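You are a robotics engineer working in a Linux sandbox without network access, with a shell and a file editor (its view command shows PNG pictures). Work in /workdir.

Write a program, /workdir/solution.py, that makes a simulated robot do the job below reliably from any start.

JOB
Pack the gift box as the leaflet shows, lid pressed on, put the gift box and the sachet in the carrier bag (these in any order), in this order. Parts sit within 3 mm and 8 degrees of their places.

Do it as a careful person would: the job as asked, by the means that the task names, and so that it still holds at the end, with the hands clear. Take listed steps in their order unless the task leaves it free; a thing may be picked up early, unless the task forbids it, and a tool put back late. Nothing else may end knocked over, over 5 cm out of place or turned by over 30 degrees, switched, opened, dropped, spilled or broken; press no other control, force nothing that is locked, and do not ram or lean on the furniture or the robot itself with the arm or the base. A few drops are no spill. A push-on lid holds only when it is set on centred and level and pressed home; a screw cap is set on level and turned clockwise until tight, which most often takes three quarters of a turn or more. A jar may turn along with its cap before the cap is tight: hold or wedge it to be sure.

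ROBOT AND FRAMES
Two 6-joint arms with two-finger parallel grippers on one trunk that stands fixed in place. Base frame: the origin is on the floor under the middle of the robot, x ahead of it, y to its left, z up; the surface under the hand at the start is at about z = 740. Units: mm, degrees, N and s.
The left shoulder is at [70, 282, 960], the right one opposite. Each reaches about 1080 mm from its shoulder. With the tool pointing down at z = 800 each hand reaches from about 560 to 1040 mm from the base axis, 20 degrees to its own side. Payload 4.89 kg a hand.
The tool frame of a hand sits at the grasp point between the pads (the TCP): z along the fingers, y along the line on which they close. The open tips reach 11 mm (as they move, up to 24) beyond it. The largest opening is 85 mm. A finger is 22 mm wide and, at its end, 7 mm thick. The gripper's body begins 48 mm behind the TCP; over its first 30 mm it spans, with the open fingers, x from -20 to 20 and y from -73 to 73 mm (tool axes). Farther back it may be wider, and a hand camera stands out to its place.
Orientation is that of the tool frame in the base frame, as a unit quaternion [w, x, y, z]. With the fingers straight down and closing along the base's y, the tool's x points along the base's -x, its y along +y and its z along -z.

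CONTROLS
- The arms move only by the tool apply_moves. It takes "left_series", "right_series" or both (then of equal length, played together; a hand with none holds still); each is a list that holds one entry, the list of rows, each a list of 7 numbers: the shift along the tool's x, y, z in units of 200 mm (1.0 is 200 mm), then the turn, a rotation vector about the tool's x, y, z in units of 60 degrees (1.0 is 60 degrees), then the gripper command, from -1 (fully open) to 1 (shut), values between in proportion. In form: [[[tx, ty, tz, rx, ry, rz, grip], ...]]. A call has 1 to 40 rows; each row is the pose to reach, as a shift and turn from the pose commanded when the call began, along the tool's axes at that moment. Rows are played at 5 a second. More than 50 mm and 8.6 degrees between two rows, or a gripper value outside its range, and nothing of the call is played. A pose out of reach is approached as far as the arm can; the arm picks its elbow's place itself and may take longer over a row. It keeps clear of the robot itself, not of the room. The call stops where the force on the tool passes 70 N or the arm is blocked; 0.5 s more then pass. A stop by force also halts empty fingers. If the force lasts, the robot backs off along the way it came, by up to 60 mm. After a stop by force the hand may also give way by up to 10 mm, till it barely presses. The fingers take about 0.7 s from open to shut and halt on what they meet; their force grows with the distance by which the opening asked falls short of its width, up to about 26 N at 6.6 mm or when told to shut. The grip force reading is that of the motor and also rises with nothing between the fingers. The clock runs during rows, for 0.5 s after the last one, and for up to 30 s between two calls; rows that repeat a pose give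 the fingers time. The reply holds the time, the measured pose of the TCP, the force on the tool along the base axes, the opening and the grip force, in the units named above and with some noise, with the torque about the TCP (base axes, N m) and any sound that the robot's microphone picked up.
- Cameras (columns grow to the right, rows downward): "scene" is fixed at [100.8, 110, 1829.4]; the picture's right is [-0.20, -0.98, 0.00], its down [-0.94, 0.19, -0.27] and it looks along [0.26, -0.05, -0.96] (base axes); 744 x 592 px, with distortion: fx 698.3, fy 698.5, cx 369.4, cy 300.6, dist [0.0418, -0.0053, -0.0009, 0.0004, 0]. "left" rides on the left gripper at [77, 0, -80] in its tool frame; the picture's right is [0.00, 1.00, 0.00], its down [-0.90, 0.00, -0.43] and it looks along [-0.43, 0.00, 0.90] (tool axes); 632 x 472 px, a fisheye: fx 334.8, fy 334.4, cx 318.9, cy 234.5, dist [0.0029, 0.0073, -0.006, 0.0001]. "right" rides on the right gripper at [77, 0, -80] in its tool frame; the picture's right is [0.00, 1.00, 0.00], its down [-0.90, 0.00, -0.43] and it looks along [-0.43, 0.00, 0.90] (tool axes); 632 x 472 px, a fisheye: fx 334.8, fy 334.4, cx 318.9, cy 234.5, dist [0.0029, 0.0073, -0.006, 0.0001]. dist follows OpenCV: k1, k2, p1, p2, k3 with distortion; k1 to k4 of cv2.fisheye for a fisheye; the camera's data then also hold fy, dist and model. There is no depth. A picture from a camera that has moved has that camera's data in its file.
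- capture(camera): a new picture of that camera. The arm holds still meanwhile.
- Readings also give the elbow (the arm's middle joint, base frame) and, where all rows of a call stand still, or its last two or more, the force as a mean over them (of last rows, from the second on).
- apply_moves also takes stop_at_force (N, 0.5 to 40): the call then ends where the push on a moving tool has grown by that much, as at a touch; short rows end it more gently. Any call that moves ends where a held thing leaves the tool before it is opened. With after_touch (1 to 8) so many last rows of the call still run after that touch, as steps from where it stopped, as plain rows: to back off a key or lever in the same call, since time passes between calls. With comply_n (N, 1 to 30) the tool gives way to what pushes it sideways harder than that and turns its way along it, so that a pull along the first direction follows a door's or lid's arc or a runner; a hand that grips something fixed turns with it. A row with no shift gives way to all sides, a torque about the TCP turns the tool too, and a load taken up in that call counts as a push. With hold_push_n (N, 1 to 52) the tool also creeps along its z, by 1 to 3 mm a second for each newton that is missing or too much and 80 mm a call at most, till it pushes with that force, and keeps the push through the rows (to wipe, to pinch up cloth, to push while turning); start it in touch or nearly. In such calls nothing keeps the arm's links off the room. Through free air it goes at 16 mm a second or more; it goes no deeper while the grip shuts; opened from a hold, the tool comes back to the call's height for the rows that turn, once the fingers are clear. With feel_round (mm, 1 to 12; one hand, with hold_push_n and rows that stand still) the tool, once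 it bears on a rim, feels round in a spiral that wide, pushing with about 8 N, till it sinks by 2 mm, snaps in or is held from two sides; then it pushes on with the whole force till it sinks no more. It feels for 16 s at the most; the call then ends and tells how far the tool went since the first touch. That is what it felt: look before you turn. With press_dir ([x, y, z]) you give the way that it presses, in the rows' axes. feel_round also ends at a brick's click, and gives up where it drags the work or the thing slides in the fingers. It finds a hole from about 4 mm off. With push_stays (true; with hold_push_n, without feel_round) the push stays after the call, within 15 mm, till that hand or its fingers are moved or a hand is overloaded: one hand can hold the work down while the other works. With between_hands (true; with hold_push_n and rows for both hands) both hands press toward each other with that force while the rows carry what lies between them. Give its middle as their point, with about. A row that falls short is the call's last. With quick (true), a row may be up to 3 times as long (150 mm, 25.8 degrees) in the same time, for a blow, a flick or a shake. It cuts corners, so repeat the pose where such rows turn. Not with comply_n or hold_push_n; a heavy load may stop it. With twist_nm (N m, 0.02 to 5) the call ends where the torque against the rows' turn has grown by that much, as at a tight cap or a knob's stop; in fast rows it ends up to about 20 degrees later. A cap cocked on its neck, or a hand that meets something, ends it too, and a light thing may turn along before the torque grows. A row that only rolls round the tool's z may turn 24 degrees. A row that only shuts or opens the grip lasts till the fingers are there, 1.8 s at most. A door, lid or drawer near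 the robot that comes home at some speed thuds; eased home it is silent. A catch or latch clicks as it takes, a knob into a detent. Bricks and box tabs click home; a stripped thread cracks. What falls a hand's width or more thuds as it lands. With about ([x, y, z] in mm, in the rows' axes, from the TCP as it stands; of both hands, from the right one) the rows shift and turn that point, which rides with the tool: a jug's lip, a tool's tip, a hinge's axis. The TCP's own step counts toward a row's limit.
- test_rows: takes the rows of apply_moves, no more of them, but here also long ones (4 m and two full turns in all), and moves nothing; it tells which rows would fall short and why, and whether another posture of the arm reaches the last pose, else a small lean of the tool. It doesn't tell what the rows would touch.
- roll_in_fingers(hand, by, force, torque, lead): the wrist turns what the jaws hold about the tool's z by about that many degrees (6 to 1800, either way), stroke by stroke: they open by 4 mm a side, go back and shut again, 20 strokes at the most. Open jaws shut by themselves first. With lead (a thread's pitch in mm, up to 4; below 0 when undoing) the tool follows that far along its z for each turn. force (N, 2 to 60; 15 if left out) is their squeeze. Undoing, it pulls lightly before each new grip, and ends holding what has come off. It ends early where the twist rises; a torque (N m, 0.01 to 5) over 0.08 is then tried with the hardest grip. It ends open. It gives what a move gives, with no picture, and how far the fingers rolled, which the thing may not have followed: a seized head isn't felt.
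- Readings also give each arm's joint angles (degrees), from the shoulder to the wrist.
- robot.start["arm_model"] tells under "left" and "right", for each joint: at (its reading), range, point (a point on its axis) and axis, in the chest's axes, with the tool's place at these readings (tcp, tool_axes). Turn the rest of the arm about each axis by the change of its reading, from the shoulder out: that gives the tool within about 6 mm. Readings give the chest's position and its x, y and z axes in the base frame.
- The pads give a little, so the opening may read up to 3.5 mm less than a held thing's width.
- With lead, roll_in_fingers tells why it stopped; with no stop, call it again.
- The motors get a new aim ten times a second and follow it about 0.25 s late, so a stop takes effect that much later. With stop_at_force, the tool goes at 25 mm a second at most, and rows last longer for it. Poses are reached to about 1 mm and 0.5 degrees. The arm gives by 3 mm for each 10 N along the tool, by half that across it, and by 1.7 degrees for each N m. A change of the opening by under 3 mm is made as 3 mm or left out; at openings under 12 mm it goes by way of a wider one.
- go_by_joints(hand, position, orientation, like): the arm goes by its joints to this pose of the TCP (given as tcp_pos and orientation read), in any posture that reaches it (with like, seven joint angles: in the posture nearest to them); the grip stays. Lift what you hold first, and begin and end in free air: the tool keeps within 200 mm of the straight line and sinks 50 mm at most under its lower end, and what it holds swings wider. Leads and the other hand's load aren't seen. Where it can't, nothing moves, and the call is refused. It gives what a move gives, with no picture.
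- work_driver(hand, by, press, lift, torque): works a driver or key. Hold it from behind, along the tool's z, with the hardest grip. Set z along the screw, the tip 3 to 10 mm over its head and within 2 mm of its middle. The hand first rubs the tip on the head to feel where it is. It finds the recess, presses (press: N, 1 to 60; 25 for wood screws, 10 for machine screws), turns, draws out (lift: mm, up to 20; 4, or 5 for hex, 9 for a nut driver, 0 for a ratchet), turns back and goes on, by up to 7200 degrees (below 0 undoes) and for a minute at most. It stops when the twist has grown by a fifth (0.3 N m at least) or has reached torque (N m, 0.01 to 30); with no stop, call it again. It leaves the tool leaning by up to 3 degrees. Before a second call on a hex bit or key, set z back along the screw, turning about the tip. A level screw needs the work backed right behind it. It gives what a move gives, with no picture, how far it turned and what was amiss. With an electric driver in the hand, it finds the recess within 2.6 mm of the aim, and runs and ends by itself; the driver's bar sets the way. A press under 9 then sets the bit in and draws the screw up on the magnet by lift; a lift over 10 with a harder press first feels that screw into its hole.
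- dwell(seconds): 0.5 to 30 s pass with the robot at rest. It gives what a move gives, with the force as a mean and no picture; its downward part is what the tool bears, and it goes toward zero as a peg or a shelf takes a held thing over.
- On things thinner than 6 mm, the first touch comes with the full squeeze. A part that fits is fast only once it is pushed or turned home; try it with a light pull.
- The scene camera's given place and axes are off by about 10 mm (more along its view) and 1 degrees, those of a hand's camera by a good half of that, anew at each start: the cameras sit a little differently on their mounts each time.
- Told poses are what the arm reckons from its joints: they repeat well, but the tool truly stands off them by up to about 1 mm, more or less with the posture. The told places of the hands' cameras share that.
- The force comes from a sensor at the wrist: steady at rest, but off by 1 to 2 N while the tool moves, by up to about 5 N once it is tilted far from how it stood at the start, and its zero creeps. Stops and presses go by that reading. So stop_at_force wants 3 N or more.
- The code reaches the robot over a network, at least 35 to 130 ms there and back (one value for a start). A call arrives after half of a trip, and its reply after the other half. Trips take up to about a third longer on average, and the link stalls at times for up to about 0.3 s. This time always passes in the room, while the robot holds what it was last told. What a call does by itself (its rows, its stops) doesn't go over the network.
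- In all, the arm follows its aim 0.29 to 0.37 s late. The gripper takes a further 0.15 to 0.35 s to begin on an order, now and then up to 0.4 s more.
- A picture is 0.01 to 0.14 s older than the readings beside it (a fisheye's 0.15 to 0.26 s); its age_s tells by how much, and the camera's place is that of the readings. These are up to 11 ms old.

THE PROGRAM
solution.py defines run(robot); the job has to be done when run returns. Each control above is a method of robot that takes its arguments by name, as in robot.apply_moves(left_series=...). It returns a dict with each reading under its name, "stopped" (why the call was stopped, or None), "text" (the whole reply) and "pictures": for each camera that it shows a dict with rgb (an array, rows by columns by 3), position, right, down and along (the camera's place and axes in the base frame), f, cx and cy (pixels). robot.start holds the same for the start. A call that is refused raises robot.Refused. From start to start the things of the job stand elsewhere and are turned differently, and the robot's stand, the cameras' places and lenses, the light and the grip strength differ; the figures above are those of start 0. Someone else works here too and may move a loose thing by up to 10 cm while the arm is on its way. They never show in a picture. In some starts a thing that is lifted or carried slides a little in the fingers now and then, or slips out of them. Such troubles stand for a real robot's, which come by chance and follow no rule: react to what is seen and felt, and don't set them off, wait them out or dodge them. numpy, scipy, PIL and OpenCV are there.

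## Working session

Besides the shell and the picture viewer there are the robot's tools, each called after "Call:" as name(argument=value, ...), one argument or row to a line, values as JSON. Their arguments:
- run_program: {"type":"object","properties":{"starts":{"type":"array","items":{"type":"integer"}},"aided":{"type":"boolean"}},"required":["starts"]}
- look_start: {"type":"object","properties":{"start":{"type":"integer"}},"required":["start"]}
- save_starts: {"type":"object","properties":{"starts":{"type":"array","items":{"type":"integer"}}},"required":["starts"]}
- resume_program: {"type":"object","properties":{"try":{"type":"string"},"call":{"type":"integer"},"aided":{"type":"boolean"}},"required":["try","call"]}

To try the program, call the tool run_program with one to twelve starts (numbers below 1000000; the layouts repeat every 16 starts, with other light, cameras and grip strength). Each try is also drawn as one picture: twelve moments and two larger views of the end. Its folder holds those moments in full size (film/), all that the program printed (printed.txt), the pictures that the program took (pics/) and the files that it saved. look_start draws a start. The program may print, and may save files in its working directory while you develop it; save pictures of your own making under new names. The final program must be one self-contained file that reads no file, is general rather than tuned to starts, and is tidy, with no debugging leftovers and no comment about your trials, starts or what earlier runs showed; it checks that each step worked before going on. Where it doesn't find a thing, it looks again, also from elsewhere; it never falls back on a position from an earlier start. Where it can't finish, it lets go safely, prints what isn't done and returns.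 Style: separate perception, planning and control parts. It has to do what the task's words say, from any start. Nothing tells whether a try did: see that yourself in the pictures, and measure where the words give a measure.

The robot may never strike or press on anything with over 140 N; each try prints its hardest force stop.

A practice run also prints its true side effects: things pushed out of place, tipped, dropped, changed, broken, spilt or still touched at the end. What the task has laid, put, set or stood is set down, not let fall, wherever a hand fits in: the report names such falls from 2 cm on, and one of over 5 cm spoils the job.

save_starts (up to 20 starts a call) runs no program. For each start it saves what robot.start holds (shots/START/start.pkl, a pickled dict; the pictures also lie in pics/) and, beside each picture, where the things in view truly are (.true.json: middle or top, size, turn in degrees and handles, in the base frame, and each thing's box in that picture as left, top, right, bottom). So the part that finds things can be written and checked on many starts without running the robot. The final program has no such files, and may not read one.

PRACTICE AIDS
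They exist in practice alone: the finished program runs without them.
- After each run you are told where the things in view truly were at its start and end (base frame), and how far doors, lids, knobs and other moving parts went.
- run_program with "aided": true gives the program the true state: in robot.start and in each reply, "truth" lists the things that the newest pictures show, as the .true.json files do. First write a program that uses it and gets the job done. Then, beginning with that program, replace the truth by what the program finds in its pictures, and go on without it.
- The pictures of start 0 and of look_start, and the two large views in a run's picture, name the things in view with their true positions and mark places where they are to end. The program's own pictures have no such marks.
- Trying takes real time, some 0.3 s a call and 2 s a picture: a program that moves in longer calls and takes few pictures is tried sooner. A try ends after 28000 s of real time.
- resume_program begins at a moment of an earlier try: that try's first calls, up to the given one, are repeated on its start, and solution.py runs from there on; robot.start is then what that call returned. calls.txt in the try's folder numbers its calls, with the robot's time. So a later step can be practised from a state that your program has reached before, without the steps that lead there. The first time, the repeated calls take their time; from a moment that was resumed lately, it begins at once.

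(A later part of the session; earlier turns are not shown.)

```bash
cd /workdir; sed -n 420,860p dev/final_v1.py
```

```text
    shape.paint(rings[0][::2] * (0.7, 0.6, 1), -Z, "copper")
    shape.solids = [block((-39, -17, -47.5), (39, 17, 5)), block((-41, -9, 5), (41, 9, 47.5))]
    return shape


BAG_RIM, HANDLE_TOP = 62.5, 171.5


def bag_shape():
    """The open carrier bag, with an upright handle on each long wall."""
    shape = Shape((238, 133, 2 * BAG_RIM), [(Z, 180)])
    shape.loft([rectangle(237, 130, -BAG_RIM), rectangle(238, 133.3, BAG_RIM)], [GOLD_KEY], 5.0, creases=False)
    for z in (-30, 10, 50):
        for a, b, _ in sides_of(rectangle(228, 123, z)):
            shape.paint(np.linspace(a, b, 7)[1:], Z, "gold")
    shape.solids += [block((-55, y - 6, BAG_RIM), (55, y + 6, HANDLE_TOP)) for y in (-66, 66)]
    shape.sure = 0.45
    return shape


def mat_shape():
    shape = Shape((520, 260, 6), [(Z, 180)])
    shape.corners = shape.solids[0].skin(1e3)
    shape.sure = 0.3
    shape.loop(rectangle(520, 260, 3), DARK_KEY, 10.0)
    shape.paint([(x, y, 3) for x in np.linspace(-250, 250, 15) for y in np.linspace(-120, 120, 7)], Z, "mat")
    return shape


def leaflet_shape():
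    """The white board with the leaflet, leaning back before a dark wall; its y runs up the page."""
    shape = Shape((420, 301, 4), [(turn(X, -60)[:3, 2], 360)])
    shape.corners = shape.solids[0].skin(1e3)
    shape.solids = [block((-210, -152, -20), (210, 152, 2))]
    shape.loop(rectangle(420, 301, 0), -DARK_KEY, 8.0)
    return shape


SHAPES = {
    "insert": insert_shape(),
    "face cream": pot_shape("white", NO_KEY),
    "clay mask": pot_shape("green", GREEN_KEY),
    "night cream": pot_shape("brown", PINK_KEY),
    "soap": cuboid_shape((16, 32, 40), PINK_KEY, "pink", [(Z, 180), (X, 180), (Y, 180)], 1.5, rounding=0.6),
    "tag": tag_shape(),
    "lid": cuboid_shape((190, 58, 41), GOLD_KEY, "gold", [(Z, 180), (X, 360), (Y, 360), (-Z, 180)], 3.5, rounding=0.2),
    "lid's rim": rim_shape(),
    "box": box_shape(),
    "shut box": cuboid_shape((190, 58, 51), GOLD_KEY, "gold", [(Z, 180), (Y, 180)], 3.5, rounding=0.2),
    "sachet": sachet_shape(),
    "bag": bag_shape(),
    "mat": mat_shape(),
    "leaflet": leaflet_shape(),
}

# What the leaflet shows: the parts in their order, each with its place in the box.
PLACES = {
    "insert": shift(z=7),
    "face cream": shift(WELLS_X[0], 0, 15),
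    "clay mask": shift(WELLS_X[1], 0, 15),
    "night cream": shift(WELLS_X[2], 0, 15),
    "soap": shift(POCKET_X, 0, 15),
    "tag": shift(SLOT_X, 0, 15) @ turn(Z, 90),
    "lid": shift(z=21.5),
}

# ======================================================================================
# Perception
# ======================================================================================

@dataclass
class Camera:
    """What is learnt about a hand's camera: where it truly sits, and its colour cast."""
    correction: np.ndarray = field(default_factory=lambda: np.eye(4))
    gain: np.ndarray = field(default_factory=lambda: np.ones(3))
    margin: float = 8.0


class View:
    """One picture of a hand's fisheye camera, with the hand and what it holds."""

    def __init__(self, picture, camera, tcp, opening):
        self.camera = camera
        self.raw = cv2.GaussianBlur(np.asarray(picture["rgb"], np.float32), (0, 0), 0.7)
        axes = np.column_stack([picture["right"], picture["down"], picture["along"]])
        # Placed from the TCP as read, so that what the hand sees and where it goes share one frame.
        self.tool = pose(tcp, Rotation.from_matrix(axes).as_matrix() @ CAMERA_MOUNT[:3, :3].T)
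        self.told = self.tool @ CAMERA_MOUNT
        self.focal = np.array([picture["f"], picture.get("fy", picture["f"])])
        self.centre = np.array([picture["cx"], picture["cy"]])
        self.lens = np.array(picture["dist"][:4])
        self.hand = [part.moved(self.tool) for part in finger_blocks(opening)[:10] + PALM[:1]]
        self.load = []

    @property
    def T(self):
        return self.told @ self.camera.correction

    def _bend(self, t2):
        k = self.lens
        return 1 + t2 * (k[0] + t2 * (k[1] + t2 * (k[2] + t2 * k[3])))

    def pixels(self, points):
        T = self.T
        q = (points - T[:3, 3]) @ T[:3, :3]
        r = np.hypot(q[..., 0], q[..., 1]) + 1e-9
        t = np.arctan2(r, q[..., 2])
        return q[..., :2] * (t * self._bend(np.minimum(t, 1.3) ** 2) / r)[..., None] * self.focal + self.centre

    def rays(self, pixels):
        m = (np.asarray(pixels, float) - self.centre) / self.focal
        d = np.linalg.norm(m, axis=-1) + 1e-9
        t = d
        for _ in range(4):
            t = d / self._bend(t * t)
        return np.concatenate([m * (np.sin(t) / d)[..., None], np.cos(t)[..., None]], -1) @ self.T[:3, :3].T

    def slopes(self, points):
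        """Pixels of points and their change for each mm along the base axes (n x 2 x 3)."""
        uv = self.pixels(points[:, None] + np.vstack([np.zeros(3), 0.01 * np.eye(3)]))
        return uv[:, 0], (uv[:, 1:] - uv[:, :1]).transpose(0, 2, 1) / 0.01

    def framed(self, uv, border=3):
        height, width = self.raw.shape[:2]
        inside = ((uv > border) & (uv < (width - 1 - border, height - 1 - border))).all(axis=-1)
        return inside & (np.linalg.norm((uv - self.centre) / self.focal, axis=-1) < 1.04)

    def shows(self, points, blocks=()):
        """Which points are in the picture and hidden neither by the hand nor by the blocks."""
        return self.framed(self.pixels(points)) & (self.free_way(points - self.T[:3, 3], blocks) >= 1)

    def free_way(self, ways, blocks):
        """After how many of its lengths each way from the camera meets the hand or a block."""
        eye = self.T[:3, 3]
        return np.min([part.entry(eye, ways, self.camera.margin) for part in self.hand + self.load]
                      + [part.entry(eye, ways, 1.0) for part in blocks], axis=0)


def sample(image, uv):
    """Bilinear look-up at pixel places given as rows x columns x 2."""
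    uv = uv.astype(np.float32)
    return cv2.remap(image, uv[..., 0], uv[..., 1], cv2.INTER_LINEAR, borderMode=cv2.BORDER_REPLICATE)


# ---- Fitting a shape's edges to pictures ---------------------------------------------

@dataclass
class Edges:
    """Model points in view, and how far along their normals the picture's edges lie from them."""
    index: np.ndarray
    points: np.ndarray
    gradient: np.ndarray
    offset: np.ndarray
    weight: np.ndarray
    expected: np.ndarray


def find_edges(view, shape, T, reach, blocks=()):
    at, direction, face1, face2, out, key = np.split(shape.edges[:, :18], 6, axis=1)
    to_eye = unit(carry(inverse(T), view.T[:3, 3]) - at)
    facing1, facing2 = (to_eye * face1).sum(1), (to_eye * face2).sum(1)
    outline = (facing1 > 0) != (facing2 > 0)
    marked = (shape.edges[:, 18] == MARK) & (facing1 > 0.2)
    crease = (shape.edges[:, 18] == CORNER) & (np.minimum(facing1, facing2) > 0.15)
    index = np.flatnonzero(outline | marked | crease)
    index = index[view.shows(carry(T, at[index]), [*blocks, *(blind.moved(T) for blind in shape.blinds)])]
    if not len(index):
        return Edges(index, np.zeros((0, 3)), np.zeros((0, 3)), *np.zeros((3, 0)))
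    points = carry(T, at[index])
    uv, slopes = view.slopes(points)
    along = unit(np.einsum("nij,nj->ni", slopes, direction[index] @ T[:3, :3].T))
    normal = along[:, ::-1] * (1, -1)
    outward = np.einsum("nij,nj->ni", slopes, out[index] @ T[:3, :3].T)
    normal *= np.where((normal * outward).sum(1) < 0, -1, 1)[:, None]

    steps = np.arange(-np.ceil(reach) - 3, np.ceil(reach) + 3.5)
    line = uv[:, None] + steps[:, None] * normal[:, None]
    profile = sum(sample(view.raw, line + side * along[:, None]) for side in (-1.2, 0, 1.2)) / 3 * view.camera.gain
    strength = np.linalg.norm(profile[:, 2:] - profile[:, :-2], axis=2)
    key = key[index] * ~crease[index, None]
    fall = np.einsum("nsc,nc->ns", profile[:, :-4] - profile[:, 4:], key)
    gate = np.where(key.any(axis=1)[:, None], np.clip(fall / 8, 0, 1), 1)
    before, here, after = strength[:, :-2], strength[:, 1:-1], strength[:, 2:]
    quality = np.where((here >= before) & (here > after), gate * here / (here + 12), 0)
    best = np.argmax(quality * np.exp(-0.5 * (steps[2:-2] / reach) ** 2), axis=1)
    rows = np.arange(len(index))
    a, b, c = before[rows, best], here[rows, best], after[rows, best]
    offset = steps[2:-2][best] + np.clip(0.5 * (a - c) / (a - 2 * b + c - 1e-6), -0.5, 0.5)
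    expected = np.where(crease[index], 0.3, 1.0)
    weight = expected * np.clip((quality[rows, best] - 0.2) / 0.35, 0, 1)
    return Edges(index, points, np.einsum("ni,nij->nj", normal, slopes), offset, weight, expected)


def pose_slopes(edges, about):
    """How the edges' offsets change with a shift and a turn about a point, in base axes."""
    return np.hstack([edges.gradient, np.radians(np.cross(edges.points - about, edges.gradient))])


def robust_weights(edges, left_over, reach):
    return edges.weight / (1 + (left_over / max(0.5, 0.3 * reach)) ** 2) ** 2 / EDGE_NOISE ** 2


def nudged(T, step):
    return pose(T[:3, 3] + step[:3], twist(step)[:3, :3] @ T[:3, :3])


def pose_error(T, guess):
    return np.concatenate([T[:3, 3] - guess[:3, 3], rotation_vector(T[:3, :3] @ guess[:3, :3].T)])


EDGE_NOISE = 1.5


@dataclass
class Fit:
    """A pose, the share of the edges in view that the pictures bear out, and how many points are in view."""
    T: np.ndarray
    support: float
    count: int

    def beats(self, other):
        """Whether it is clearly the better fit, and not just because less of it is in view."""
        return self.support > other.support + 0.15 and self.support * self.count > other.support * other.count


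def fit_shape(views, shape, guess, slack, reaches=(6, 4, 2.5, 1.5), blocks=(), axes=np.eye(3), start=None):
    """The pose near the guess that lays the shape's edges on those of the pictures.

    slack gives the guess's uncertainty: shifts along and turns about the given axes.
    """
    frame = np.kron(np.eye(2), axes)
    prior = frame @ np.diag(1 / np.square(slack)) @ frame.T
    T = (guess if start is None else start).copy()
    for reach in reaches:
        found = [find_edges(view, shape, T, reach, blocks) for view in views]
        edges = Edges(*(np.concatenate([getattr(e, name) for e in found]) for name in Edges.__annotations__))
        slopes, error, step = pose_slopes(edges, T[:3, 3]), pose_error(T, guess), np.zeros(6)
        for width in (2 * reach, reach, reach):
            weighted = slopes.T * robust_weights(edges, edges.offset - slopes @ step, width)
            normal = weighted @ slopes + prior
            step = np.linalg.solve(normal, weighted @ edges.offset - prior @ error)
        T = nudged(T, step)
    hits = sum(agreeing(e, e.offset - pose_slopes(e, T[:3, 3]) @ step, 0.5 * (len(views) > 1)) for e in found)
    return Fit(T, hits / (edges.expected.sum() + 3), len(edges.index))


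def best_of(fits):
    return max(fits, key=lambda fit: fit.support, default=None)


def fit_around(views, shape, T, blocks):
    """The best fit some way off a pose; a long thing looks much the same when shifted along itself or turned round."""
    long = shape.size[0] > 100
    flips = (0, 180) if long and len(shape.symmetries) == 1 else (0,)
    shifts = itertools.product(range(-60, 61, 10) if long else (0,), (0, -20, 20) if shape.size[1] > 100 else (0,))
    starts = [T @ turn(Z, flip) @ shift(x, y) for (x, y), flip in itertools.product(shifts, flips)]
    slack = [8, 8, 0.5, 0.5, 0.5, 10]
    return best_of(fit_shape(views, shape, start, slack, (20, 12, 6, 3, 1.5), blocks) for start in starts)


def agreeing(edges, left_over, play=0.0):
    """How many edges of one view lie where they should, when the view may be off by some play."""
    if play:
        weighted = edges.gradient.T * robust_weights(edges, left_over, 5)
        normal = weighted @ edges.gradient + np.eye(3) / play ** 2
        left_over = left_over - edges.gradient @ np.linalg.solve(normal, weighted @ left_over)
    return float((edges.weight * np.exp(-0.5 * (left_over / 0.9) ** 2)).sum())


def adjust(camera, views, things):
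    """Refines a camera's place together with the poses of some level things, given as (shape, pose).

    Returns the things' poses and the support of the view that fits worst.
    """
    poses = [T for _, T in things]
    size = 6 + 6 * len(things)
    prior = np.diag(1 / np.square([5, 5, 12, 0.6, 0.6, 0.6] + [30, 30, 0.3, 0.1, 0.1, 10] * len(things)))
    for reach in (14, 10, 7, 5, 3, 2, 1.5, 1.5):
        rows = []
        for view, (k, (shape, _)) in itertools.product(views, enumerate(things)):
            edges = find_edges(view, shape, poses[k], reach)
            slopes = np.zeros((len(edges.index), size))
            slopes[:, :6] = -pose_slopes(edges, view.T[:3, 3]) @ np.kron(np.eye(2), view.T[:3, :3])
            slopes[:, 6 + 6 * k:12 + 6 * k] = pose_slopes(edges, poses[k][:3, 3])
            rows.append((edges, slopes))
        error = np.concatenate([pose_error(camera.correction, np.eye(4))]
                               + [pose_error(T, guess) for T, (_, guess) in zip(poses, things)])
        step = np.zeros(size)
        for width in (2 * reach, reach, reach):
            normal, right = prior.copy(), -prior @ error
            for edges, slopes in rows:
                weighted = slopes.T * robust_weights(edges, edges.offset - slopes @ step, width)
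                normal, right = normal + weighted @ slopes, right + weighted @ edges.offset
            step = np.linalg.solve(normal, right)
        camera.correction = camera.correction @ twist(step[:6])
        poses = [nudged(T, step[6 + 6 * k:12 + 6 * k]) for k, T in enumerate(poses)]
    hits = [(agreeing(edges, edges.offset - slopes @ step, 0.5), edges.expected.sum()) for edges, slopes in rows]
    hits = np.reshape(hits, (len(views), -1, 2)).sum(axis=1)
    return poses, min((hit / expected for hit, expected in hits if expected > 100), default=0.0)


def calibrate(camera, views, things, found_in):
    """Finds where a camera truly sits on its hand; returns the things' refined poses, or None.

    Things that were found in some of this camera's views share its error.
    """
    def drifted(T, offset):
        error = np.mean([view.told[:3, :3] @ offset for view in found_in], axis=0)
        ray = np.mean([T[:3, 3] - view.told[:3, 3] for view in found_in], axis=0)
        return shift(*(error - ray * error[2] / ray[2])) @ T

    starts = itertools.product((0, -6, 6, -12, 12), (0, -6, 6, -12, 12), (0, -12, 12, -24, 24))
    results = []
    for offset in sorted(starts, key=lambda offset: np.linalg.norm(np.divide(offset, (1, 1, 2.2))))[:70]:
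        camera.correction = shift(*offset)
        guesses = [(shape, drifted(T, offset) if found_in else T) for shape, T in things]
        results.append((*adjust(camera, [*found_in, *views], guesses), camera.correction))
        if results[-1][1] > 0.72:
            break
    poses, support, camera.correction = max(results, key=lambda result: result[1])
    for _ in range(5):
        before = camera.correction
        poses, support = adjust(camera, [*found_in, *views], [(shape, T) for (shape, _), T in zip(things, poses)])
        if apart(camera.correction, before)[0] < 0.3:
            break
    if support > 0.55:
        return poses
    camera.correction = np.eye(4)
    return None


# ---- Searching for a shape by its colours --------------------------------------------

TABLE_TOP = 740.0
MAT_GREY = 150.0


def ramp(values, zero, one):
    return np.clip((values - zero) / (one - zero), 0, 1)


def tints(rgb):
    """Redness, yellowness, rosiness (which warm or cool light leaves alone) and brightness."""
    r, g, b = np.moveaxis(np.log(rgb / MAT_GREY + 0.02), -1, 0)
    return r - g, g - b, r - g - 0.7 * (g - b), np.maximum(np.maximum(r, g), b)


def colour_shares(rgb, gain):
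    """How well a camera's colours match each of COLOURS, from 0 to 1."""
    red, yellow, rose, light = tints(rgb * gain)
    glare = ramp(rgb[..., 1], 205, 230)
    plain = ramp(np.abs(yellow), 0.3, 0.18) * ramp(rose, 0.2, 0.13) * ramp(rose, -0.08, -0.03)
    reddish = ramp(yellow, -0.01, 0.05) * ramp(yellow, 0.75, 0.5)
    golden = np.maximum(ramp(yellow, 0.12, 0.3) * ramp(rose, 0.08, -0.02), ramp(yellow, 0.4, 0.65))
    shares = {
        "gold": np.maximum(golden * ramp(red, -0.1, -0.02) * ramp(light, -1.3, -0.9), glare / 2),
        "pink": ramp(rose, 0.12, 0.2) * ramp(yellow, 0.07, 0.0) * ramp(light, -0.6, -0.3),
        "green": ramp(red, -0.06, -0.14) * ramp(yellow, 0.06, 0.16),
        "brown": ramp(rose, 0.14, 0.26) * reddish * ramp(light - 2 * rose, -0.25, -0.45) * ramp(light, -1.3, -0.9),
        "copper": ramp(rose, 0.08, 0.14) * reddish,
        "white": plain * np.maximum(ramp(rose, 0.015, 0.045) * ramp(light, -0.15, 0.15), glare),
        "dark": np.maximum(ramp(light, -0.25, -0.45) * ramp(rose, 0.04, 0.09) * ramp(yellow, 0.18, 0.08),
                           ramp(light, -0.7, -1.0) * ramp(yellow, 0.55, 0.35)),
        "mat": plain * ramp(rose, 0.05, 0.02) * ramp(light, -0.9, -0.6) * (1 - glare),
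    }
    return np.stack([shares[name] for name in COLOURS], -1)


def balance_colours(camera, views, area):
    """Sets the camera's gain so that the mat, the least rosy of the plain surfaces, is grey."""
    grid = np.stack(np.meshgrid(*(np.arange(low, high, 6) for low, high in area), [TABLE_TOP]), -1).reshape(-1, 3)
    rgb = np.vstack([sample(view.raw, view.pixels(grid)[None])[0][view.shows(grid)] for view in views])
    camera.gain = MAT_GREY / np.median(rgb[rgb.min(axis=1) > 0.6 * rgb.max(axis=1)], axis=0)
    for _ in range(2):
        _, yellow, rose, light = tints(rgb * camera.gain)
        plain = (np.abs(yellow) < 0.15) & (np.abs(rose) < 0.12) & (light > -0.55) & (rgb.max(axis=1) < 235)
        camera.gain = MAT_GREY / np.median(rgb[plain & (rose <= np.percentile(rose[plain], 40))], axis=0)


class Evidence:
    """The colours that some views agree on, level by level over an area of the table."""

    def __init__(self, views, area, step, blocks):
        self.step, self.levels = step, {}
        self.grid = np.stack(np.meshgrid(*(np.arange(low, high, step) for low, high in area), indexing="ij"), -1)
        self.pictures = []
        for view in views:
            height, width = view.raw.shape[:2]
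            coarse = np.stack(np.meshgrid(np.arange(0, width, 4), np.arange(0, height, 4)), -1) + 2.0
            depth = np.where(view.framed(coarse), view.free_way(view.rays(coarse), blocks), 0)
            shares = colour_shares(view.raw, view.camera.gain).astype(np.float32)
            self.pictures.append((view, shares, depth))

    def level(self, number):
        """For each colour, a map from -1/2 (not there) over 0 (not seen) to 1/2 (there)."""
        if number not in self.levels:
            points = np.dstack([self.grid, np.full(self.grid.shape[:2], number * self.step)])
            total, count = 0.0, 0.3
            for view, shares, depth in self.pictures:
                uv = view.pixels(points)
                u, v = np.moveaxis(np.clip(np.rint(uv), 0, np.array(shares.shape[1::-1]) - 1).astype(int), -1, 0)
                seen = view.framed(uv) & (np.linalg.norm(points - view.T[:3, 3], axis=-1) < depth[v // 4, u // 4] + 3)
                total, count = total + (shares[v, u] - 0.5) * seen[..., None], count + seen[..., None]
            self.levels[number] = np.moveaxis(total / count, -1, 0).astype(np.float32, order="C")
        return self.levels[number]

    def match(self, points, weights, colour):
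        """The mean evidence of a colour at points that are given from each place of the grid."""
        score = np.zeros(self.grid.shape[:2], np.float32)
        rows, columns = score.shape
        for (i, j, k), weight in zip(np.rint(points / self.step).astype(int), weights / weights.sum()):
            if abs(i) < rows and abs(j) < columns:
                source = self.level(k)[colour, max(i, 0):rows + min(i, 0), max(j, 0):columns + min(j, 0)]
                score[max(-i, 0):rows + min(-i, 0), max(-j, 0):columns + min(-j, 0)] += np.float32(weight) * source
        return score

    def score(self, shape, T):
        """A map of how well a shape fits: all its colours are there, and one of them ends around it."""
        points, colours = carry(T, shape.paints[:, :3]), shape.paints[:, 6].astype(int)
        weights = 0.15 + shape.paints[:, 3:6] @ T[2, :3]
        corners, halo = carry(T, shape.corners), []
        for a, b, side in sides_of(corners[ConvexHull(corners[:, :2]).vertices] * (1, 1, 0)):
            halo += list(np.linspace(a, b, 2 * int(np.linalg.norm(b - a) / 9) + 3)[1::2] + 7 * side)
        halo = np.array(halo[::len(halo) // 24 + 1]) + np.percentile(points[weights > 0, 2], 70) * Z
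        groups = [(weights > 0) & (colours == colour) for colour in set(colours[weights > 0])]
        inside = [self.match(points[group], weights[group], colours[group][0]) for group in groups]
        around = [self.match(halo, np.ones(len(halo)), colours[group][0]) for group in groups]
        return 0.35 * (np.min(inside, axis=0) + np.mean(inside, axis=0)) - 0.3 * np.min(around, axis=0)


def propose(evidence, shape, floor, rests, yaws, blocks):
    """Likely poses, with their scores, of a shape that rests at some height: a few places, each with a few turns."""
    yaw_step = min(15.0, np.degrees(3 * evidence.step / shape.size.max()))
    for up, period in rests:
        turns = np.arange(0, max(period, 1), yaw_step) if yaws is None else np.array(yaws)
        poses = [shape.resting(up, yaw, (0, 0, floor)) for yaw in turns]
        scores = np.array([evidence.score(shape, T) for T in poses])
        middles = np.dstack([evidence.grid, np.full(evidence.grid.shape[:2], poses[0][2, 3])])
        for part in blocks:
            scores *= part.distance(middles) > -7
        best = scores.max(axis=0)
```

```bash
cd /workdir; sed -n 860,1300p dev/final_v1.py
```

```text
        best = scores.max(axis=0)
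        peaks = np.argwhere((best == ndimage.maximum_filter(best, 11)) & (best > 0.03))
        for peak in sorted(peaks, key=lambda peak: -best[tuple(peak)])[:6]:
            near = np.abs(evidence.grid - evidence.grid[tuple(peak)]).max(axis=-1) < 5.5 * evidence.step
            around, left = scores[:, near], np.ones(len(turns), bool)
            while left.any() and around[left].max() > 0.7 * around.max():
                k, place = np.unravel_index((around * left[:, None]).argmax(), around.shape)
                left &= np.abs(wrap(turns - turns[k], max(period, 1))) > 25
                yield around[k, place], shift(*evidence.grid[near][place]) @ poses[k]


def colour_match(views, shape, T, blocks=()):
    """How well the pictures show the shape's colours where they should be, from 0 to 1; a half if they cannot tell."""
    points, normals = carry(T, shape.paints[:, :3]), shape.paints[:, 3:6] @ T[:3, :3].T
    colours = shape.paints[:, 6].astype(int)
    blocks = [*blocks, *(blind.moved(T) for blind in shape.blinds)]
    hits, counts = np.zeros((2, len(COLOURS)))
    for view in views:
        seen = view.shows(points, blocks) & ((unit(view.T[:3, 3] - points) * normals).sum(1) > 0.25)
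        shares = colour_shares(sample(view.raw, view.pixels(points)[None])[0], view.camera.gain)
        np.add.at(hits, colours[seen], shares[seen, colours[seen]])
        np.add.at(counts, colours[seen], 1)
    shares = hits[counts > 2] / (counts[counts > 2] + 0.5)
    return float(np.exp(np.log(shares + 0.02).mean())) if len(shares) else 0.5


def merit(fit, views, shape, blocks=()):
    """How much speaks for a fit, by its edges and its colours."""
    return fit.support * colour_match(views, shape, fit.T, blocks)


def convincing(fit, views, shape, blocks, support):
    return fit.support > support and colour_match(views, shape, fit.T, blocks) > 0.35


def search(views, shape, area, floors, blocks=(), rests=None, yaws=None):
    """The best fit of a shape that rests in the area at one of some heights, or None if it is not in the pictures."""
    def possible(fit):
        free = all(part.distance(fit.T[:3, 3]) > -12 for part in blocks)
        sunk = shape.lowest(fit.T) < TABLE_TOP - 2 - 5 * views[0].camera.margin
        return free and not sunk and fit.count > 25 * np.sqrt(len(views))

    def ranked(fits):
        return sorted(filter(possible, fits), key=lambda fit: -merit(fit, views, shape, blocks))

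    step = float(np.clip(shape.size.max() / 45, 3, 6))
    slack = [2 * step + views[0].camera.margin] * 3 + [np.clip(500 / shape.size.max(), 1, 12)] * 2 + [15]
    reaches = np.geomspace(0.6 * step ** 2 + views[0].camera.margin / 2, 2.5, 4)
    fits, evidence = [], Evidence(views, area, step, blocks)
    proposals = [found for floor in floors
                 for found in propose(evidence, shape, floor, rests or shape.rests, yaws, blocks)]
    for _, T in sorted(proposals, key=lambda proposal: -proposal[0])[:60]:
        showing = [view for view in views if view.shows(carry(T, shape.corners), blocks).any()]
        if showing:
            fits.append(fit_shape(showing, shape, T, slack, reaches, blocks))
    fits = ranked(fit_shape(views, shape, fit.T, slack, (4, 3, 2, 1.5, 1.5), blocks) for fit in ranked(fits)[:3])
    if fits and 0.15 < fits[0].support < 0.8:
        fits = ranked([*fits, fit_around(views, shape, fits[0].T, blocks)])
    return next((fit for fit in fits if convincing(fit, views, shape, blocks, shape.sure)), None)


def fit_held(view, shape, in_tool):
    """The pose of a held thing near its pose in the tool; it can only slide and pivot between the pads."""
    guess, axes = view.tool @ in_tool, view.tool[:3, :3]
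    fit = fit_shape([view], shape, guess, [3, 0.5, 1.5, 1, 5, 1], axes=axes)
    if fit.support > 0.65:
        return fit
    down, step = unit(-axes[2] * (1, 0, 1)), float(np.clip(500 / shape.size.max(), 3, 14))
    slides = [fall * down + aside * np.cross(Y, down) for fall in range(-6, 28, 6) for aside in (-7, 0, 7)]
    starts = [view.tool @ pose(slide + 15 * Z) @ turn(Y, step * k) @ shift(z=-15) @ in_tool
              for slide in slides for k in range(-3, 4)]
    fits = [fit_shape([view], shape, T, [4, 0.5, 4, 1, step, 1], (10, 6, 4, 2.5, 1.5), axes=axes) for T in starts]
    return max([fit] + [other for other in fits if other.beats(fit)], key=lambda fit: merit(fit, [view], shape))


def print_upward(views, T):
    """The pose of the tag, turned so that the half which bears the print is its upper one."""
    face = np.stack(np.meshgrid(np.arange(-14, 14.1, 1.0), 0.0, np.arange(-17, 17.1, 1.0), indexing="ij"), -1)[:, 0]
    points, lead = carry(T, face), 0.0
    for view in views:
        if abs(unit(view.T[:3, 3] - T[:3, 3]) @ T[:3, 1]) > 0.4 and view.shows(points).all():
            blue = np.log(sample(view.raw, view.pixels(points))[..., 2] + 5)
            ink = np.abs(blue - cv2.GaussianBlur(blue, (0, 0), 2.5))
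            lead += (ink * np.sign(face[..., 2])).mean()
    return T @ turn(Y, 180) if lead < 0 and abs(T[2, 2]) < 0.9 else T


def rim_downward(views, T):
    """The pose of the lid, turned so that the side which shows a rim is its lower one."""
    def rim_seen(guess):
        found = [find_edges(view, SHAPES["lid's rim"], guess, 2.5) for view in views]
        return sum(agreeing(edges, edges.offset, 0.5) - 0.35 * len(edges.index) for edges in found)

    return max((T, T @ turn(X, 180)), key=rim_seen)


def inside_of_bag(view, T):
    """The colours that a view from above shows in the bag."""
    level = np.stack(np.meshgrid(np.arange(-108, 109, 4.0), np.arange(-52, 53, 4.0), -25.0), -1)[:, :, 0]
    return np.log(cv2.GaussianBlur(sample(view.raw, view.pixels(carry(T, level))), (0, 0), 1.0) + 10)


def differs(colours, before):
    change = np.abs(colours - before - np.median(colours - before, axis=(0, 1))).max(axis=-1)
    return (change > 0.25).mean() > 0.05


# ---- What is known of the table ------------------------------------------------------

MAT_TOP = TABLE_TOP + 6
SHUT_BOX = shift(z=16.5)
HOLDER = Block(shift(-55, -10, 11), np.array([17.0, 9.0, 8.0]))


class World:
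    """The things and where they were last seen; the packed parts count as part of the box."""

    def __init__(self):
        self.shapes, self.poses = dict(SHAPES), {}
        self.packed, self.last_seen = [], {}
        self.side_wall = None

    def set_packed(self, names):
        self.packed = names
        self.shapes["box"] = SHAPES["shut box"] if "lid" in names else box_shape(names)

    def unpack_lid(self, height):
        """Takes the lid to be a loose thing again, which lies some mm too high on the box."""
        self.poses["box"] = self.poses["box"] @ inverse(SHUT_BOX)
        self.poses["lid"] = self.poses["box"] @ shift(z=height) @ PLACES["lid"]
        self.set_packed(self.packed[:-1])

    def where(self, name):
        if name not in self.poses:
            raise Trouble(f"the {name} is not to be seen")
        return self.poses[name]

    def forget(self, name):
        if name in self.poses:
            self.last_seen[name] = self.poses.pop(name)

    def likely_place(self, name):
        if name in self.last_seen:
            return self.last_seen[name][:3, 3]
        return carry(self.poses["mat"], HOLDER.T[:3, 3]) if name == "tag" else None

    def solids(self, name):
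        return [solid.moved(self.poses[name]) for solid in self.shapes[name].solids] if name in self.poses else []

    def blocks(self, but=()):
        """Everything that stands on the table or on the mat."""
        holder = [HOLDER.moved(self.poses["mat"])] if "mat" in self.poses else []
        return holder + [solid for name in self.poses if name not in (*but, "mat") for solid in self.solids(name)]

    def over_bag(self, point):
        bag = self.poses.get("bag")
        return bag is not None and (np.abs(carry(inverse(bag), point)) < SHAPES["bag"].size / 2 + 30)[:2].all()

    def beside_mat(self, x, y, z=0.0):
        return np.array([*(self.poses["mat"][:2, 3] + (x, y)), z])

    def fixtures(self):
        """The table, the mat, the walls and the shelf, placed from what was seen."""
        fixed = [block((-100, -1500, 0), (1500, 1500, TABLE_TOP))]
        if "mat" not in self.poses:
            return fixed
        x, y, _ = self.beside_mat(0, 0)
        back = self.poses["leaflet"][0, 3] if "leaflet" in self.poses else x + 215
        side = y - 670 if self.side_wall is None else self.side_wall
        if "leaflet" not in self.poses:
            fixed.append(Block(self.leaflet_at(215, -140), SHAPES["leaflet"].size / 2 + (100, 0, 0)))
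        if "bag" not in self.poses:
            fixed.append(block((x - 70, y - 600, 0), (x + 110, y - 285, 975)))
        return fixed + self.solids("mat") + [
            block((back + 117, -1500, 0), (1500, 1500, 2500)),
            block((back - 92, -1500, 1275), (1500, 1500, 2500)), block((x - 200, -1500, 0), (1500, side, 2500)),
            block((x - 200, y + 450, 0), (1500, 1500, 830))]

    def areas(self, near=None):
        """Where to search, in turn: round a place, on the mat, and on all of the table."""
        x, y, _ = self.beside_mat(0, 0)
        table = np.array([(x - 185, x + 320), (y - 640, y + 430)])
        wishes = [[(x - 140, x + 140), (y - 270, y + 270)], table]
        if near is not None:
            wishes[:0] = [[(c - reach, c + reach) for c in near[:2]] for reach in (60, 220)]
        return [np.clip(wish, table[:, :1], table[:, 1:]) for wish in wishes]

    def on_mat(self, points):
        """How far points are inside the mat's edge."""
        return (SHAPES["mat"].size / 2 - np.abs(carry(inverse(self.poses["mat"]), points)))[..., :2].min(axis=-1)

    def level_rests(self, name, T):
        """The poses near T in which the thing rests flat on the mat or on the table."""
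        shape = self.shapes[name]
        up = max(((T @ S)[:3, :3] @ up for S in shape.symmetries for up, _ in shape.rests), key=lambda up: up[2])
        level = pose(T[:3, 3], raising(up)[:3, :3] @ T[:3, :3])
        inside = self.on_mat(T[:3, 3])
        floors = [floor for floor, near in ((MAT_TOP, inside > -8), (TABLE_TOP, inside < 8)) if near]
        lifts = [floor - shape.lowest(level) for floor in floors]
        return [shift(z=lift) @ level for lift in lifts if angle(up, Z) < 20 and abs(lift) < 8]

    def refit(self, name, views, support=0.4):
        """Makes a thing's pose exact from new views; False if it is not seen where it was."""
        shape, guess, slack = self.shapes[name], self.poses[name], 4.0
        blocks = self.blocks(but=[name])
        tilt = float(np.clip(300 / shape.size.max(), 3, 8))
        best = best_of(fit_shape(views, shape, guess, [slack, slack, 2, tilt, tilt, 5], (8, 4, 3, 2, 1.5), blocks,
                                 start=nudged(guess, np.array([0, 0, 0, *lean, 0])))
                       for lean in [(0, 0), (tilt, 0), (-tilt, 0), (0, tilt), (0, -tilt)])
        flats = [fit_shape(views, shape, level, [slack, slack, 0.3, 0.05, 0.05, 5], (5, 3, 2, 1.5), blocks)
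                 for level in self.level_rests(name, best.T) or self.level_rests(name, guess)]
        inside = self.on_mat(carry(best.T, shape.corners))
        leeway = 0.06 if inside.min() < 3 and inside.max() > -3 else 0.2
        best = best_of([fit for fit in flats if fit.support > best.support - leeway] or [best])
        if not (best.support > 0.72 and best.count > 60 or convincing(best, views, shape, blocks, support)):
            return False
        self.poses[name] = best.T
        return True

    def in_view(self, name, views):
        corners = carry(self.poses[name], self.shapes[name].corners)
        return any(view.shows(corners, self.blocks(but=[name])).mean() > 0.4 for view in views)

    def gone(self, name, view):
        """True if a view looks at a thing's place and shows it elsewhere or not at all."""
        shape, T, blocks = self.shapes[name], self.poses[name], self.blocks(but=[name])
        here = fit_shape([view], shape, T, [0.5] * 6, (2.5, 1.5), blocks)
        if here.count < 25 or here.support > 0.7:
            return False
        near = fit_around([view], shape, T, blocks)
        if here.support > 0.45 or near.support > 0.7:
            return near.beats(here) and apart(near.T, T)[0] > 4
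        return here.support < 0.25 or near.beats(here) or colour_match([view], shape, T, blocks) < 0.5

    def floors(self, name):
        """The heights at which a thing may rest: the table's and, for a lost part, those of the tops of the box."""
        solids = self.solids("box") if name in self.last_seen and name in PLACES else []
        return [TABLE_TOP + 3, *{round(solid.T[2, 3] + solid.half[2]) for solid in solids[:3]}]

    def find(self, name, views, areas, floors=None, rests=None):
        """Searches the areas in turn for a thing; True if it was found."""
        self.poses.pop(name, None)
        for area in areas:
            fit = search(views, self.shapes[name], area, floors or self.floors(name), self.blocks(), rests)
            if fit:
                self.poses[name] = fit.T
                self.refit(name, views)
                self.tell_way_up(name, views)
                return True
        return False

    def tell_way_up(self, name, views):
        """The tag and the lid have the same outline either way up."""
        tell = {"tag": print_upward, "lid": rim_downward}.get(name)
        if tell and name in self.poses:
            self.poses[name] = tell(views, self.poses[name])

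    def find_again(self, name, views):
        """Seeks a lost thing under what now covers its old place, lying on top of other things, or leaning on them."""
        if name in self.last_seen:
            self.poses[name], shape = self.last_seen[name], self.shapes[name]
            if not self.refit(name, views, 0.4 if self.level_rests(name, self.poses[name]) else max(shape.sure, 0.6)):
                self.find(name, views, self.areas(self.likely_place(name))[:2], range(int(MAT_TOP), 800, 12),
                          shape.rests + shape.leanings())

    def fit_in_box(self, name, views, box):
        """Fits the box, which may have been nudged, and a part near its place in it; also gives what hides the part."""
        shape, place, blocks = self.shapes[name], box @ PLACES[name], []
        if name != "lid":
            covered = [solid.moved(place) for solid in shape.solids] + self.blocks(but=["box"])
            box = fit_shape(views, self.shapes["box"], box, [2, 2, 0.3, 0.1, 0.1, 1], blocks=covered).T
            blocks = [blind.moved(box) for blind in self.shapes["box"].blinds or [block((-95, -29, -9), (95, 29, 7))]]
        return box, fit_shape(views, shape, box @ PLACES[name], [2, 2, 3, 3, 3, 3], (5, 4, 2.5, 1.5), blocks), blocks

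    def seated(self, name, views, felt=False):
        """Takes a part to be packed if it is seen in its place; it has to be seen clearly unless it was felt there."""
        shape = self.shapes[name]
        boxes = [self.poses["box"] @ flip for flip in self.shapes["box"].symmetries]
        box, fit, blocks = max((self.fit_in_box(name, views, box) for box in boxes), key=lambda found: found[1].support)
        off = carry(fit.T, shape.corners) - carry(box @ PLACES[name], shape.corners)
        aside, rise = off.mean(axis=0)[:2], off[:, 2].max()
        if np.linalg.norm(aside) > 4.5 or rise > (9 if name == "lid" else 4):
            return False
        colour, bar = colour_match(views, shape, fit.T, blocks), 0.14 if name in ("tag", "lid") else 0.28
        if not (fit.support > 0.8 or (fit.support * colour > bar if felt else min(fit.support, colour) > 0.6)):
            return False
        self.poses["box"] = shift(*aside) @ box @ SHUT_BOX if name == "lid" else box
        self.set_packed(self.packed + [name])
        return True

    def fit_fixture(self, name, views, starts):
        """Fits the mat or the leaflet, which stand square on the table, from the best of some starts."""
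        slack = [30, 30, 0.5, 0.1, 0.1, 3]
        blocks = self.blocks(but=[name])
        fit = best_of(fit_shape(views, SHAPES[name], T, slack, (25, 14, 7, 3), blocks) for T in starts)
        fit = fit_shape(views, SHAPES[name], fit.T, slack, (5, 3, 2, 1.5), blocks)
        if fit.support > 0.35:
            self.poses[name] = fit.T

    def lay_mat(self, T):
        self.poses["mat"] = SHAPES["mat"].resting(Z, heading(T[:3, 0]), (*T[:2, 3], TABLE_TOP))

    def find_mat(self, views):
        fit = search(views, SHAPES["mat"], [(200, 750), (-350, 450)], [TABLE_TOP], yaws=range(-99, -80, 2))
        if not fit:
            raise Trouble("the mat is not in view")
        self.lay_mat(fit.T)

    def refit_mat(self, views):
        """Makes the mat's pose exact; its colour alone may have misled, so the places round it are tried too."""
        starts = [shift(x, y) @ self.poses["mat"] for x in range(-140, 141, 35) for y in range(-70, 71, 35)]
        self.fit_fixture("mat", views, starts)
        self.lay_mat(self.poses["mat"])

    def leaflet_at(self, x, y):
        return SHAPES["leaflet"].resting(SHAPES["leaflet"].rests[0][0], -90, self.beside_mat(x, y, TABLE_TOP))


# ======================================================================================
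# Planning
# ======================================================================================

# ---- The arm and the room it needs ---------------------------------------------------

SIDES = {"left": 1, "right": -1}
UPPER_ARM, FOREARM = 425.0, 392.0
ARM_RADII = np.array([50.0, 62, 62, 62, 55, 58, 62, 72])


@dataclass
class Posture:
    points: np.ndarray
    shoulder: np.ndarray
    bearing: float
    roll: float


def posture(side, T):
    """Points along the arm, its bearing and the wrist's roll for a tool pose; None if out of reach."""
    sign, tool_x, tool_z = SIDES[side], T[:3, 0], T[:3, 2]
    base, wrist3 = np.array([60.0, 420.0 * sign, 960.0]), T[:3, 3] - 242 * tool_z
    radius = np.linalg.norm((wrist3 - base)[:2])
    bearing = heading(wrist3 - base) + sign * np.degrees(np.arcsin(134 / max(radius, 134)))
    across = turn(Z, bearing)[:3, 1]
    link = unit(np.cross(tool_z, across))
    wrist2 = wrist3 - 100 * link
    wrist1 = wrist2 + 127 * sign * across
    span = np.linalg.norm(wrist1 - base)
    roll = sign * heading([-link @ tool_x, np.cross(link, tool_x) @ tool_z])
    if radius < 190 or not 170 < span < 800 or abs(tool_z @ across) > 0.9:
        return None
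    along, line = (UPPER_ARM ** 2 - FOREARM ** 2 + span ** 2) / (2 * span), unit(wrist1 - base)
    elbow = base + along * line + np.sqrt(UPPER_ARM ** 2 - along ** 2) * np.cross(line, across)
    points = np.array([wrist3 + 45 * tool_z, wrist3, wrist2, *np.linspace(wrist1, elbow, 5)])
    return Posture(points, base - 138 * sign * across, bearing, roll)


def arm_blocks(side, T):
    """The room that an arm takes, with the distance that the other arm has to keep."""
    arm = posture(side, T)
    base = np.array([60.0, 420.0 * SIDES[side], 960.0])
    elbow = arm.points[-1] + arm.shoulder - base
    return [block((-90, -120, -330), (140, 120, 60)).moved(T), rod(arm.points[3], arm.points[-1], 90),
            rod(arm.shoulder + 90 * unit(arm.shoulder - elbow), elbow, 110), rod(base - 300 * Z, base + 110 * Z, 110)]


@functools.cache
def gripper_skin(opening):
    """Points on the gripper, and the extra room that each needs; the finger ends come first."""
    parts = finger_blocks(opening)
    ends = np.vstack([part.skin(6) for part in parts[:4]])
    rest = np.vstack([part.skin(14) for part in parts[4:] + PALM + CAMERA_HOUSING])
    return np.vstack([ends, rest]), np.concatenate([np.zeros(len(ends)), np.full(len(rest), 3.0)])


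def skin_of(blocks):
    return np.vstack([np.zeros((0, 3))] + [part.skin(10) for part in blocks])


def clearance(side, T, opening, blocks, load=skin_of([])):
    """The least distance of the arm, the gripper and its load from the blocks; negative if out of reach."""
    arm = posture(side, T)
    if arm is None or abs(arm.roll) > 170:
        return -1e3
    skin, extra = gripper_skin(round(opening))
    points = np.vstack([carry(T, skin), carry(T, load), arm.points])
    extra = np.concatenate([extra, np.zeros(len(load)), ARM_RADII])
    return min((part.distance(points) - extra).min() for part in blocks)


def eased(start, end, step, spin=None):
    """Poses on a straight line that start and end gently; step is the most mm for a row."""
    between, degrees = orientation_path(start, end, spin)
    length = np.linalg.norm(end[:3, 3] - start[:3, 3])
    count = int(np.ceil(max(length / step, degrees / 7.5, 1e-3) * 1.5))
    t = np.arange(1, count + 1) / count
    return [pose(start[:3, 3] + s * (end[:3, 3] - start[:3, 3]), between(s)) for s in t * t * (3 - 2 * t)]


def path_through(side, stops, step):
    """Poses from stop to stop; the wrist goes the way round that its joint allows."""
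    path = []
    for start, end in zip(stops, stops[1:]):
        a, b = posture(side, start), posture(side, end)
        spin = b.bearing - a.bearing + SIDES[side] * (b.roll - a.roll) if a and b else None
        if max(apart(start, end)) > 0.05:
            path += eased(start, end, step, spin)
    return path or stops[-1:]


def at_height(T, z):
    return pose((*T[:2, 3], z), T[:3, :3])


# ---- Grasps --------------------------------------------------------------------------

@dataclass(eq=False)
class Grasp:
    """The tool's pose in a thing's frame, the width held, and the openings to come with, to hold and to let go.

    The hold needs some force, the thing may give by some mm in it, and the tips may be aimed some mm into the table.
    In a blind grasp the camera cannot measure the thing, because it is edge on or squeezed out of shape.
    """
    T: np.ndarray
    width: float
    opening: float
    squeeze: float
    release: float
    cost: float = 0.0
    force: float = 8.0
    give: float = 6.0
    scrape: float = 0.0
    blind: bool = False


def grasp_at(point, yaw, width, opening, squeeze, release, lean=0, depth=0.0, frame=np.eye(4), **more):
    """A grasp whose tips go some depth past a point; with no lean it comes from the top of the frame."""
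    T = frame @ tool_down(point, yaw, lean) @ shift(z=depth - tip_reach(width))
    return Grasp(T, width, opening, squeeze, release, **{"cost": 0.1 * abs(depth - 5) * bool(lean)} | more)
```

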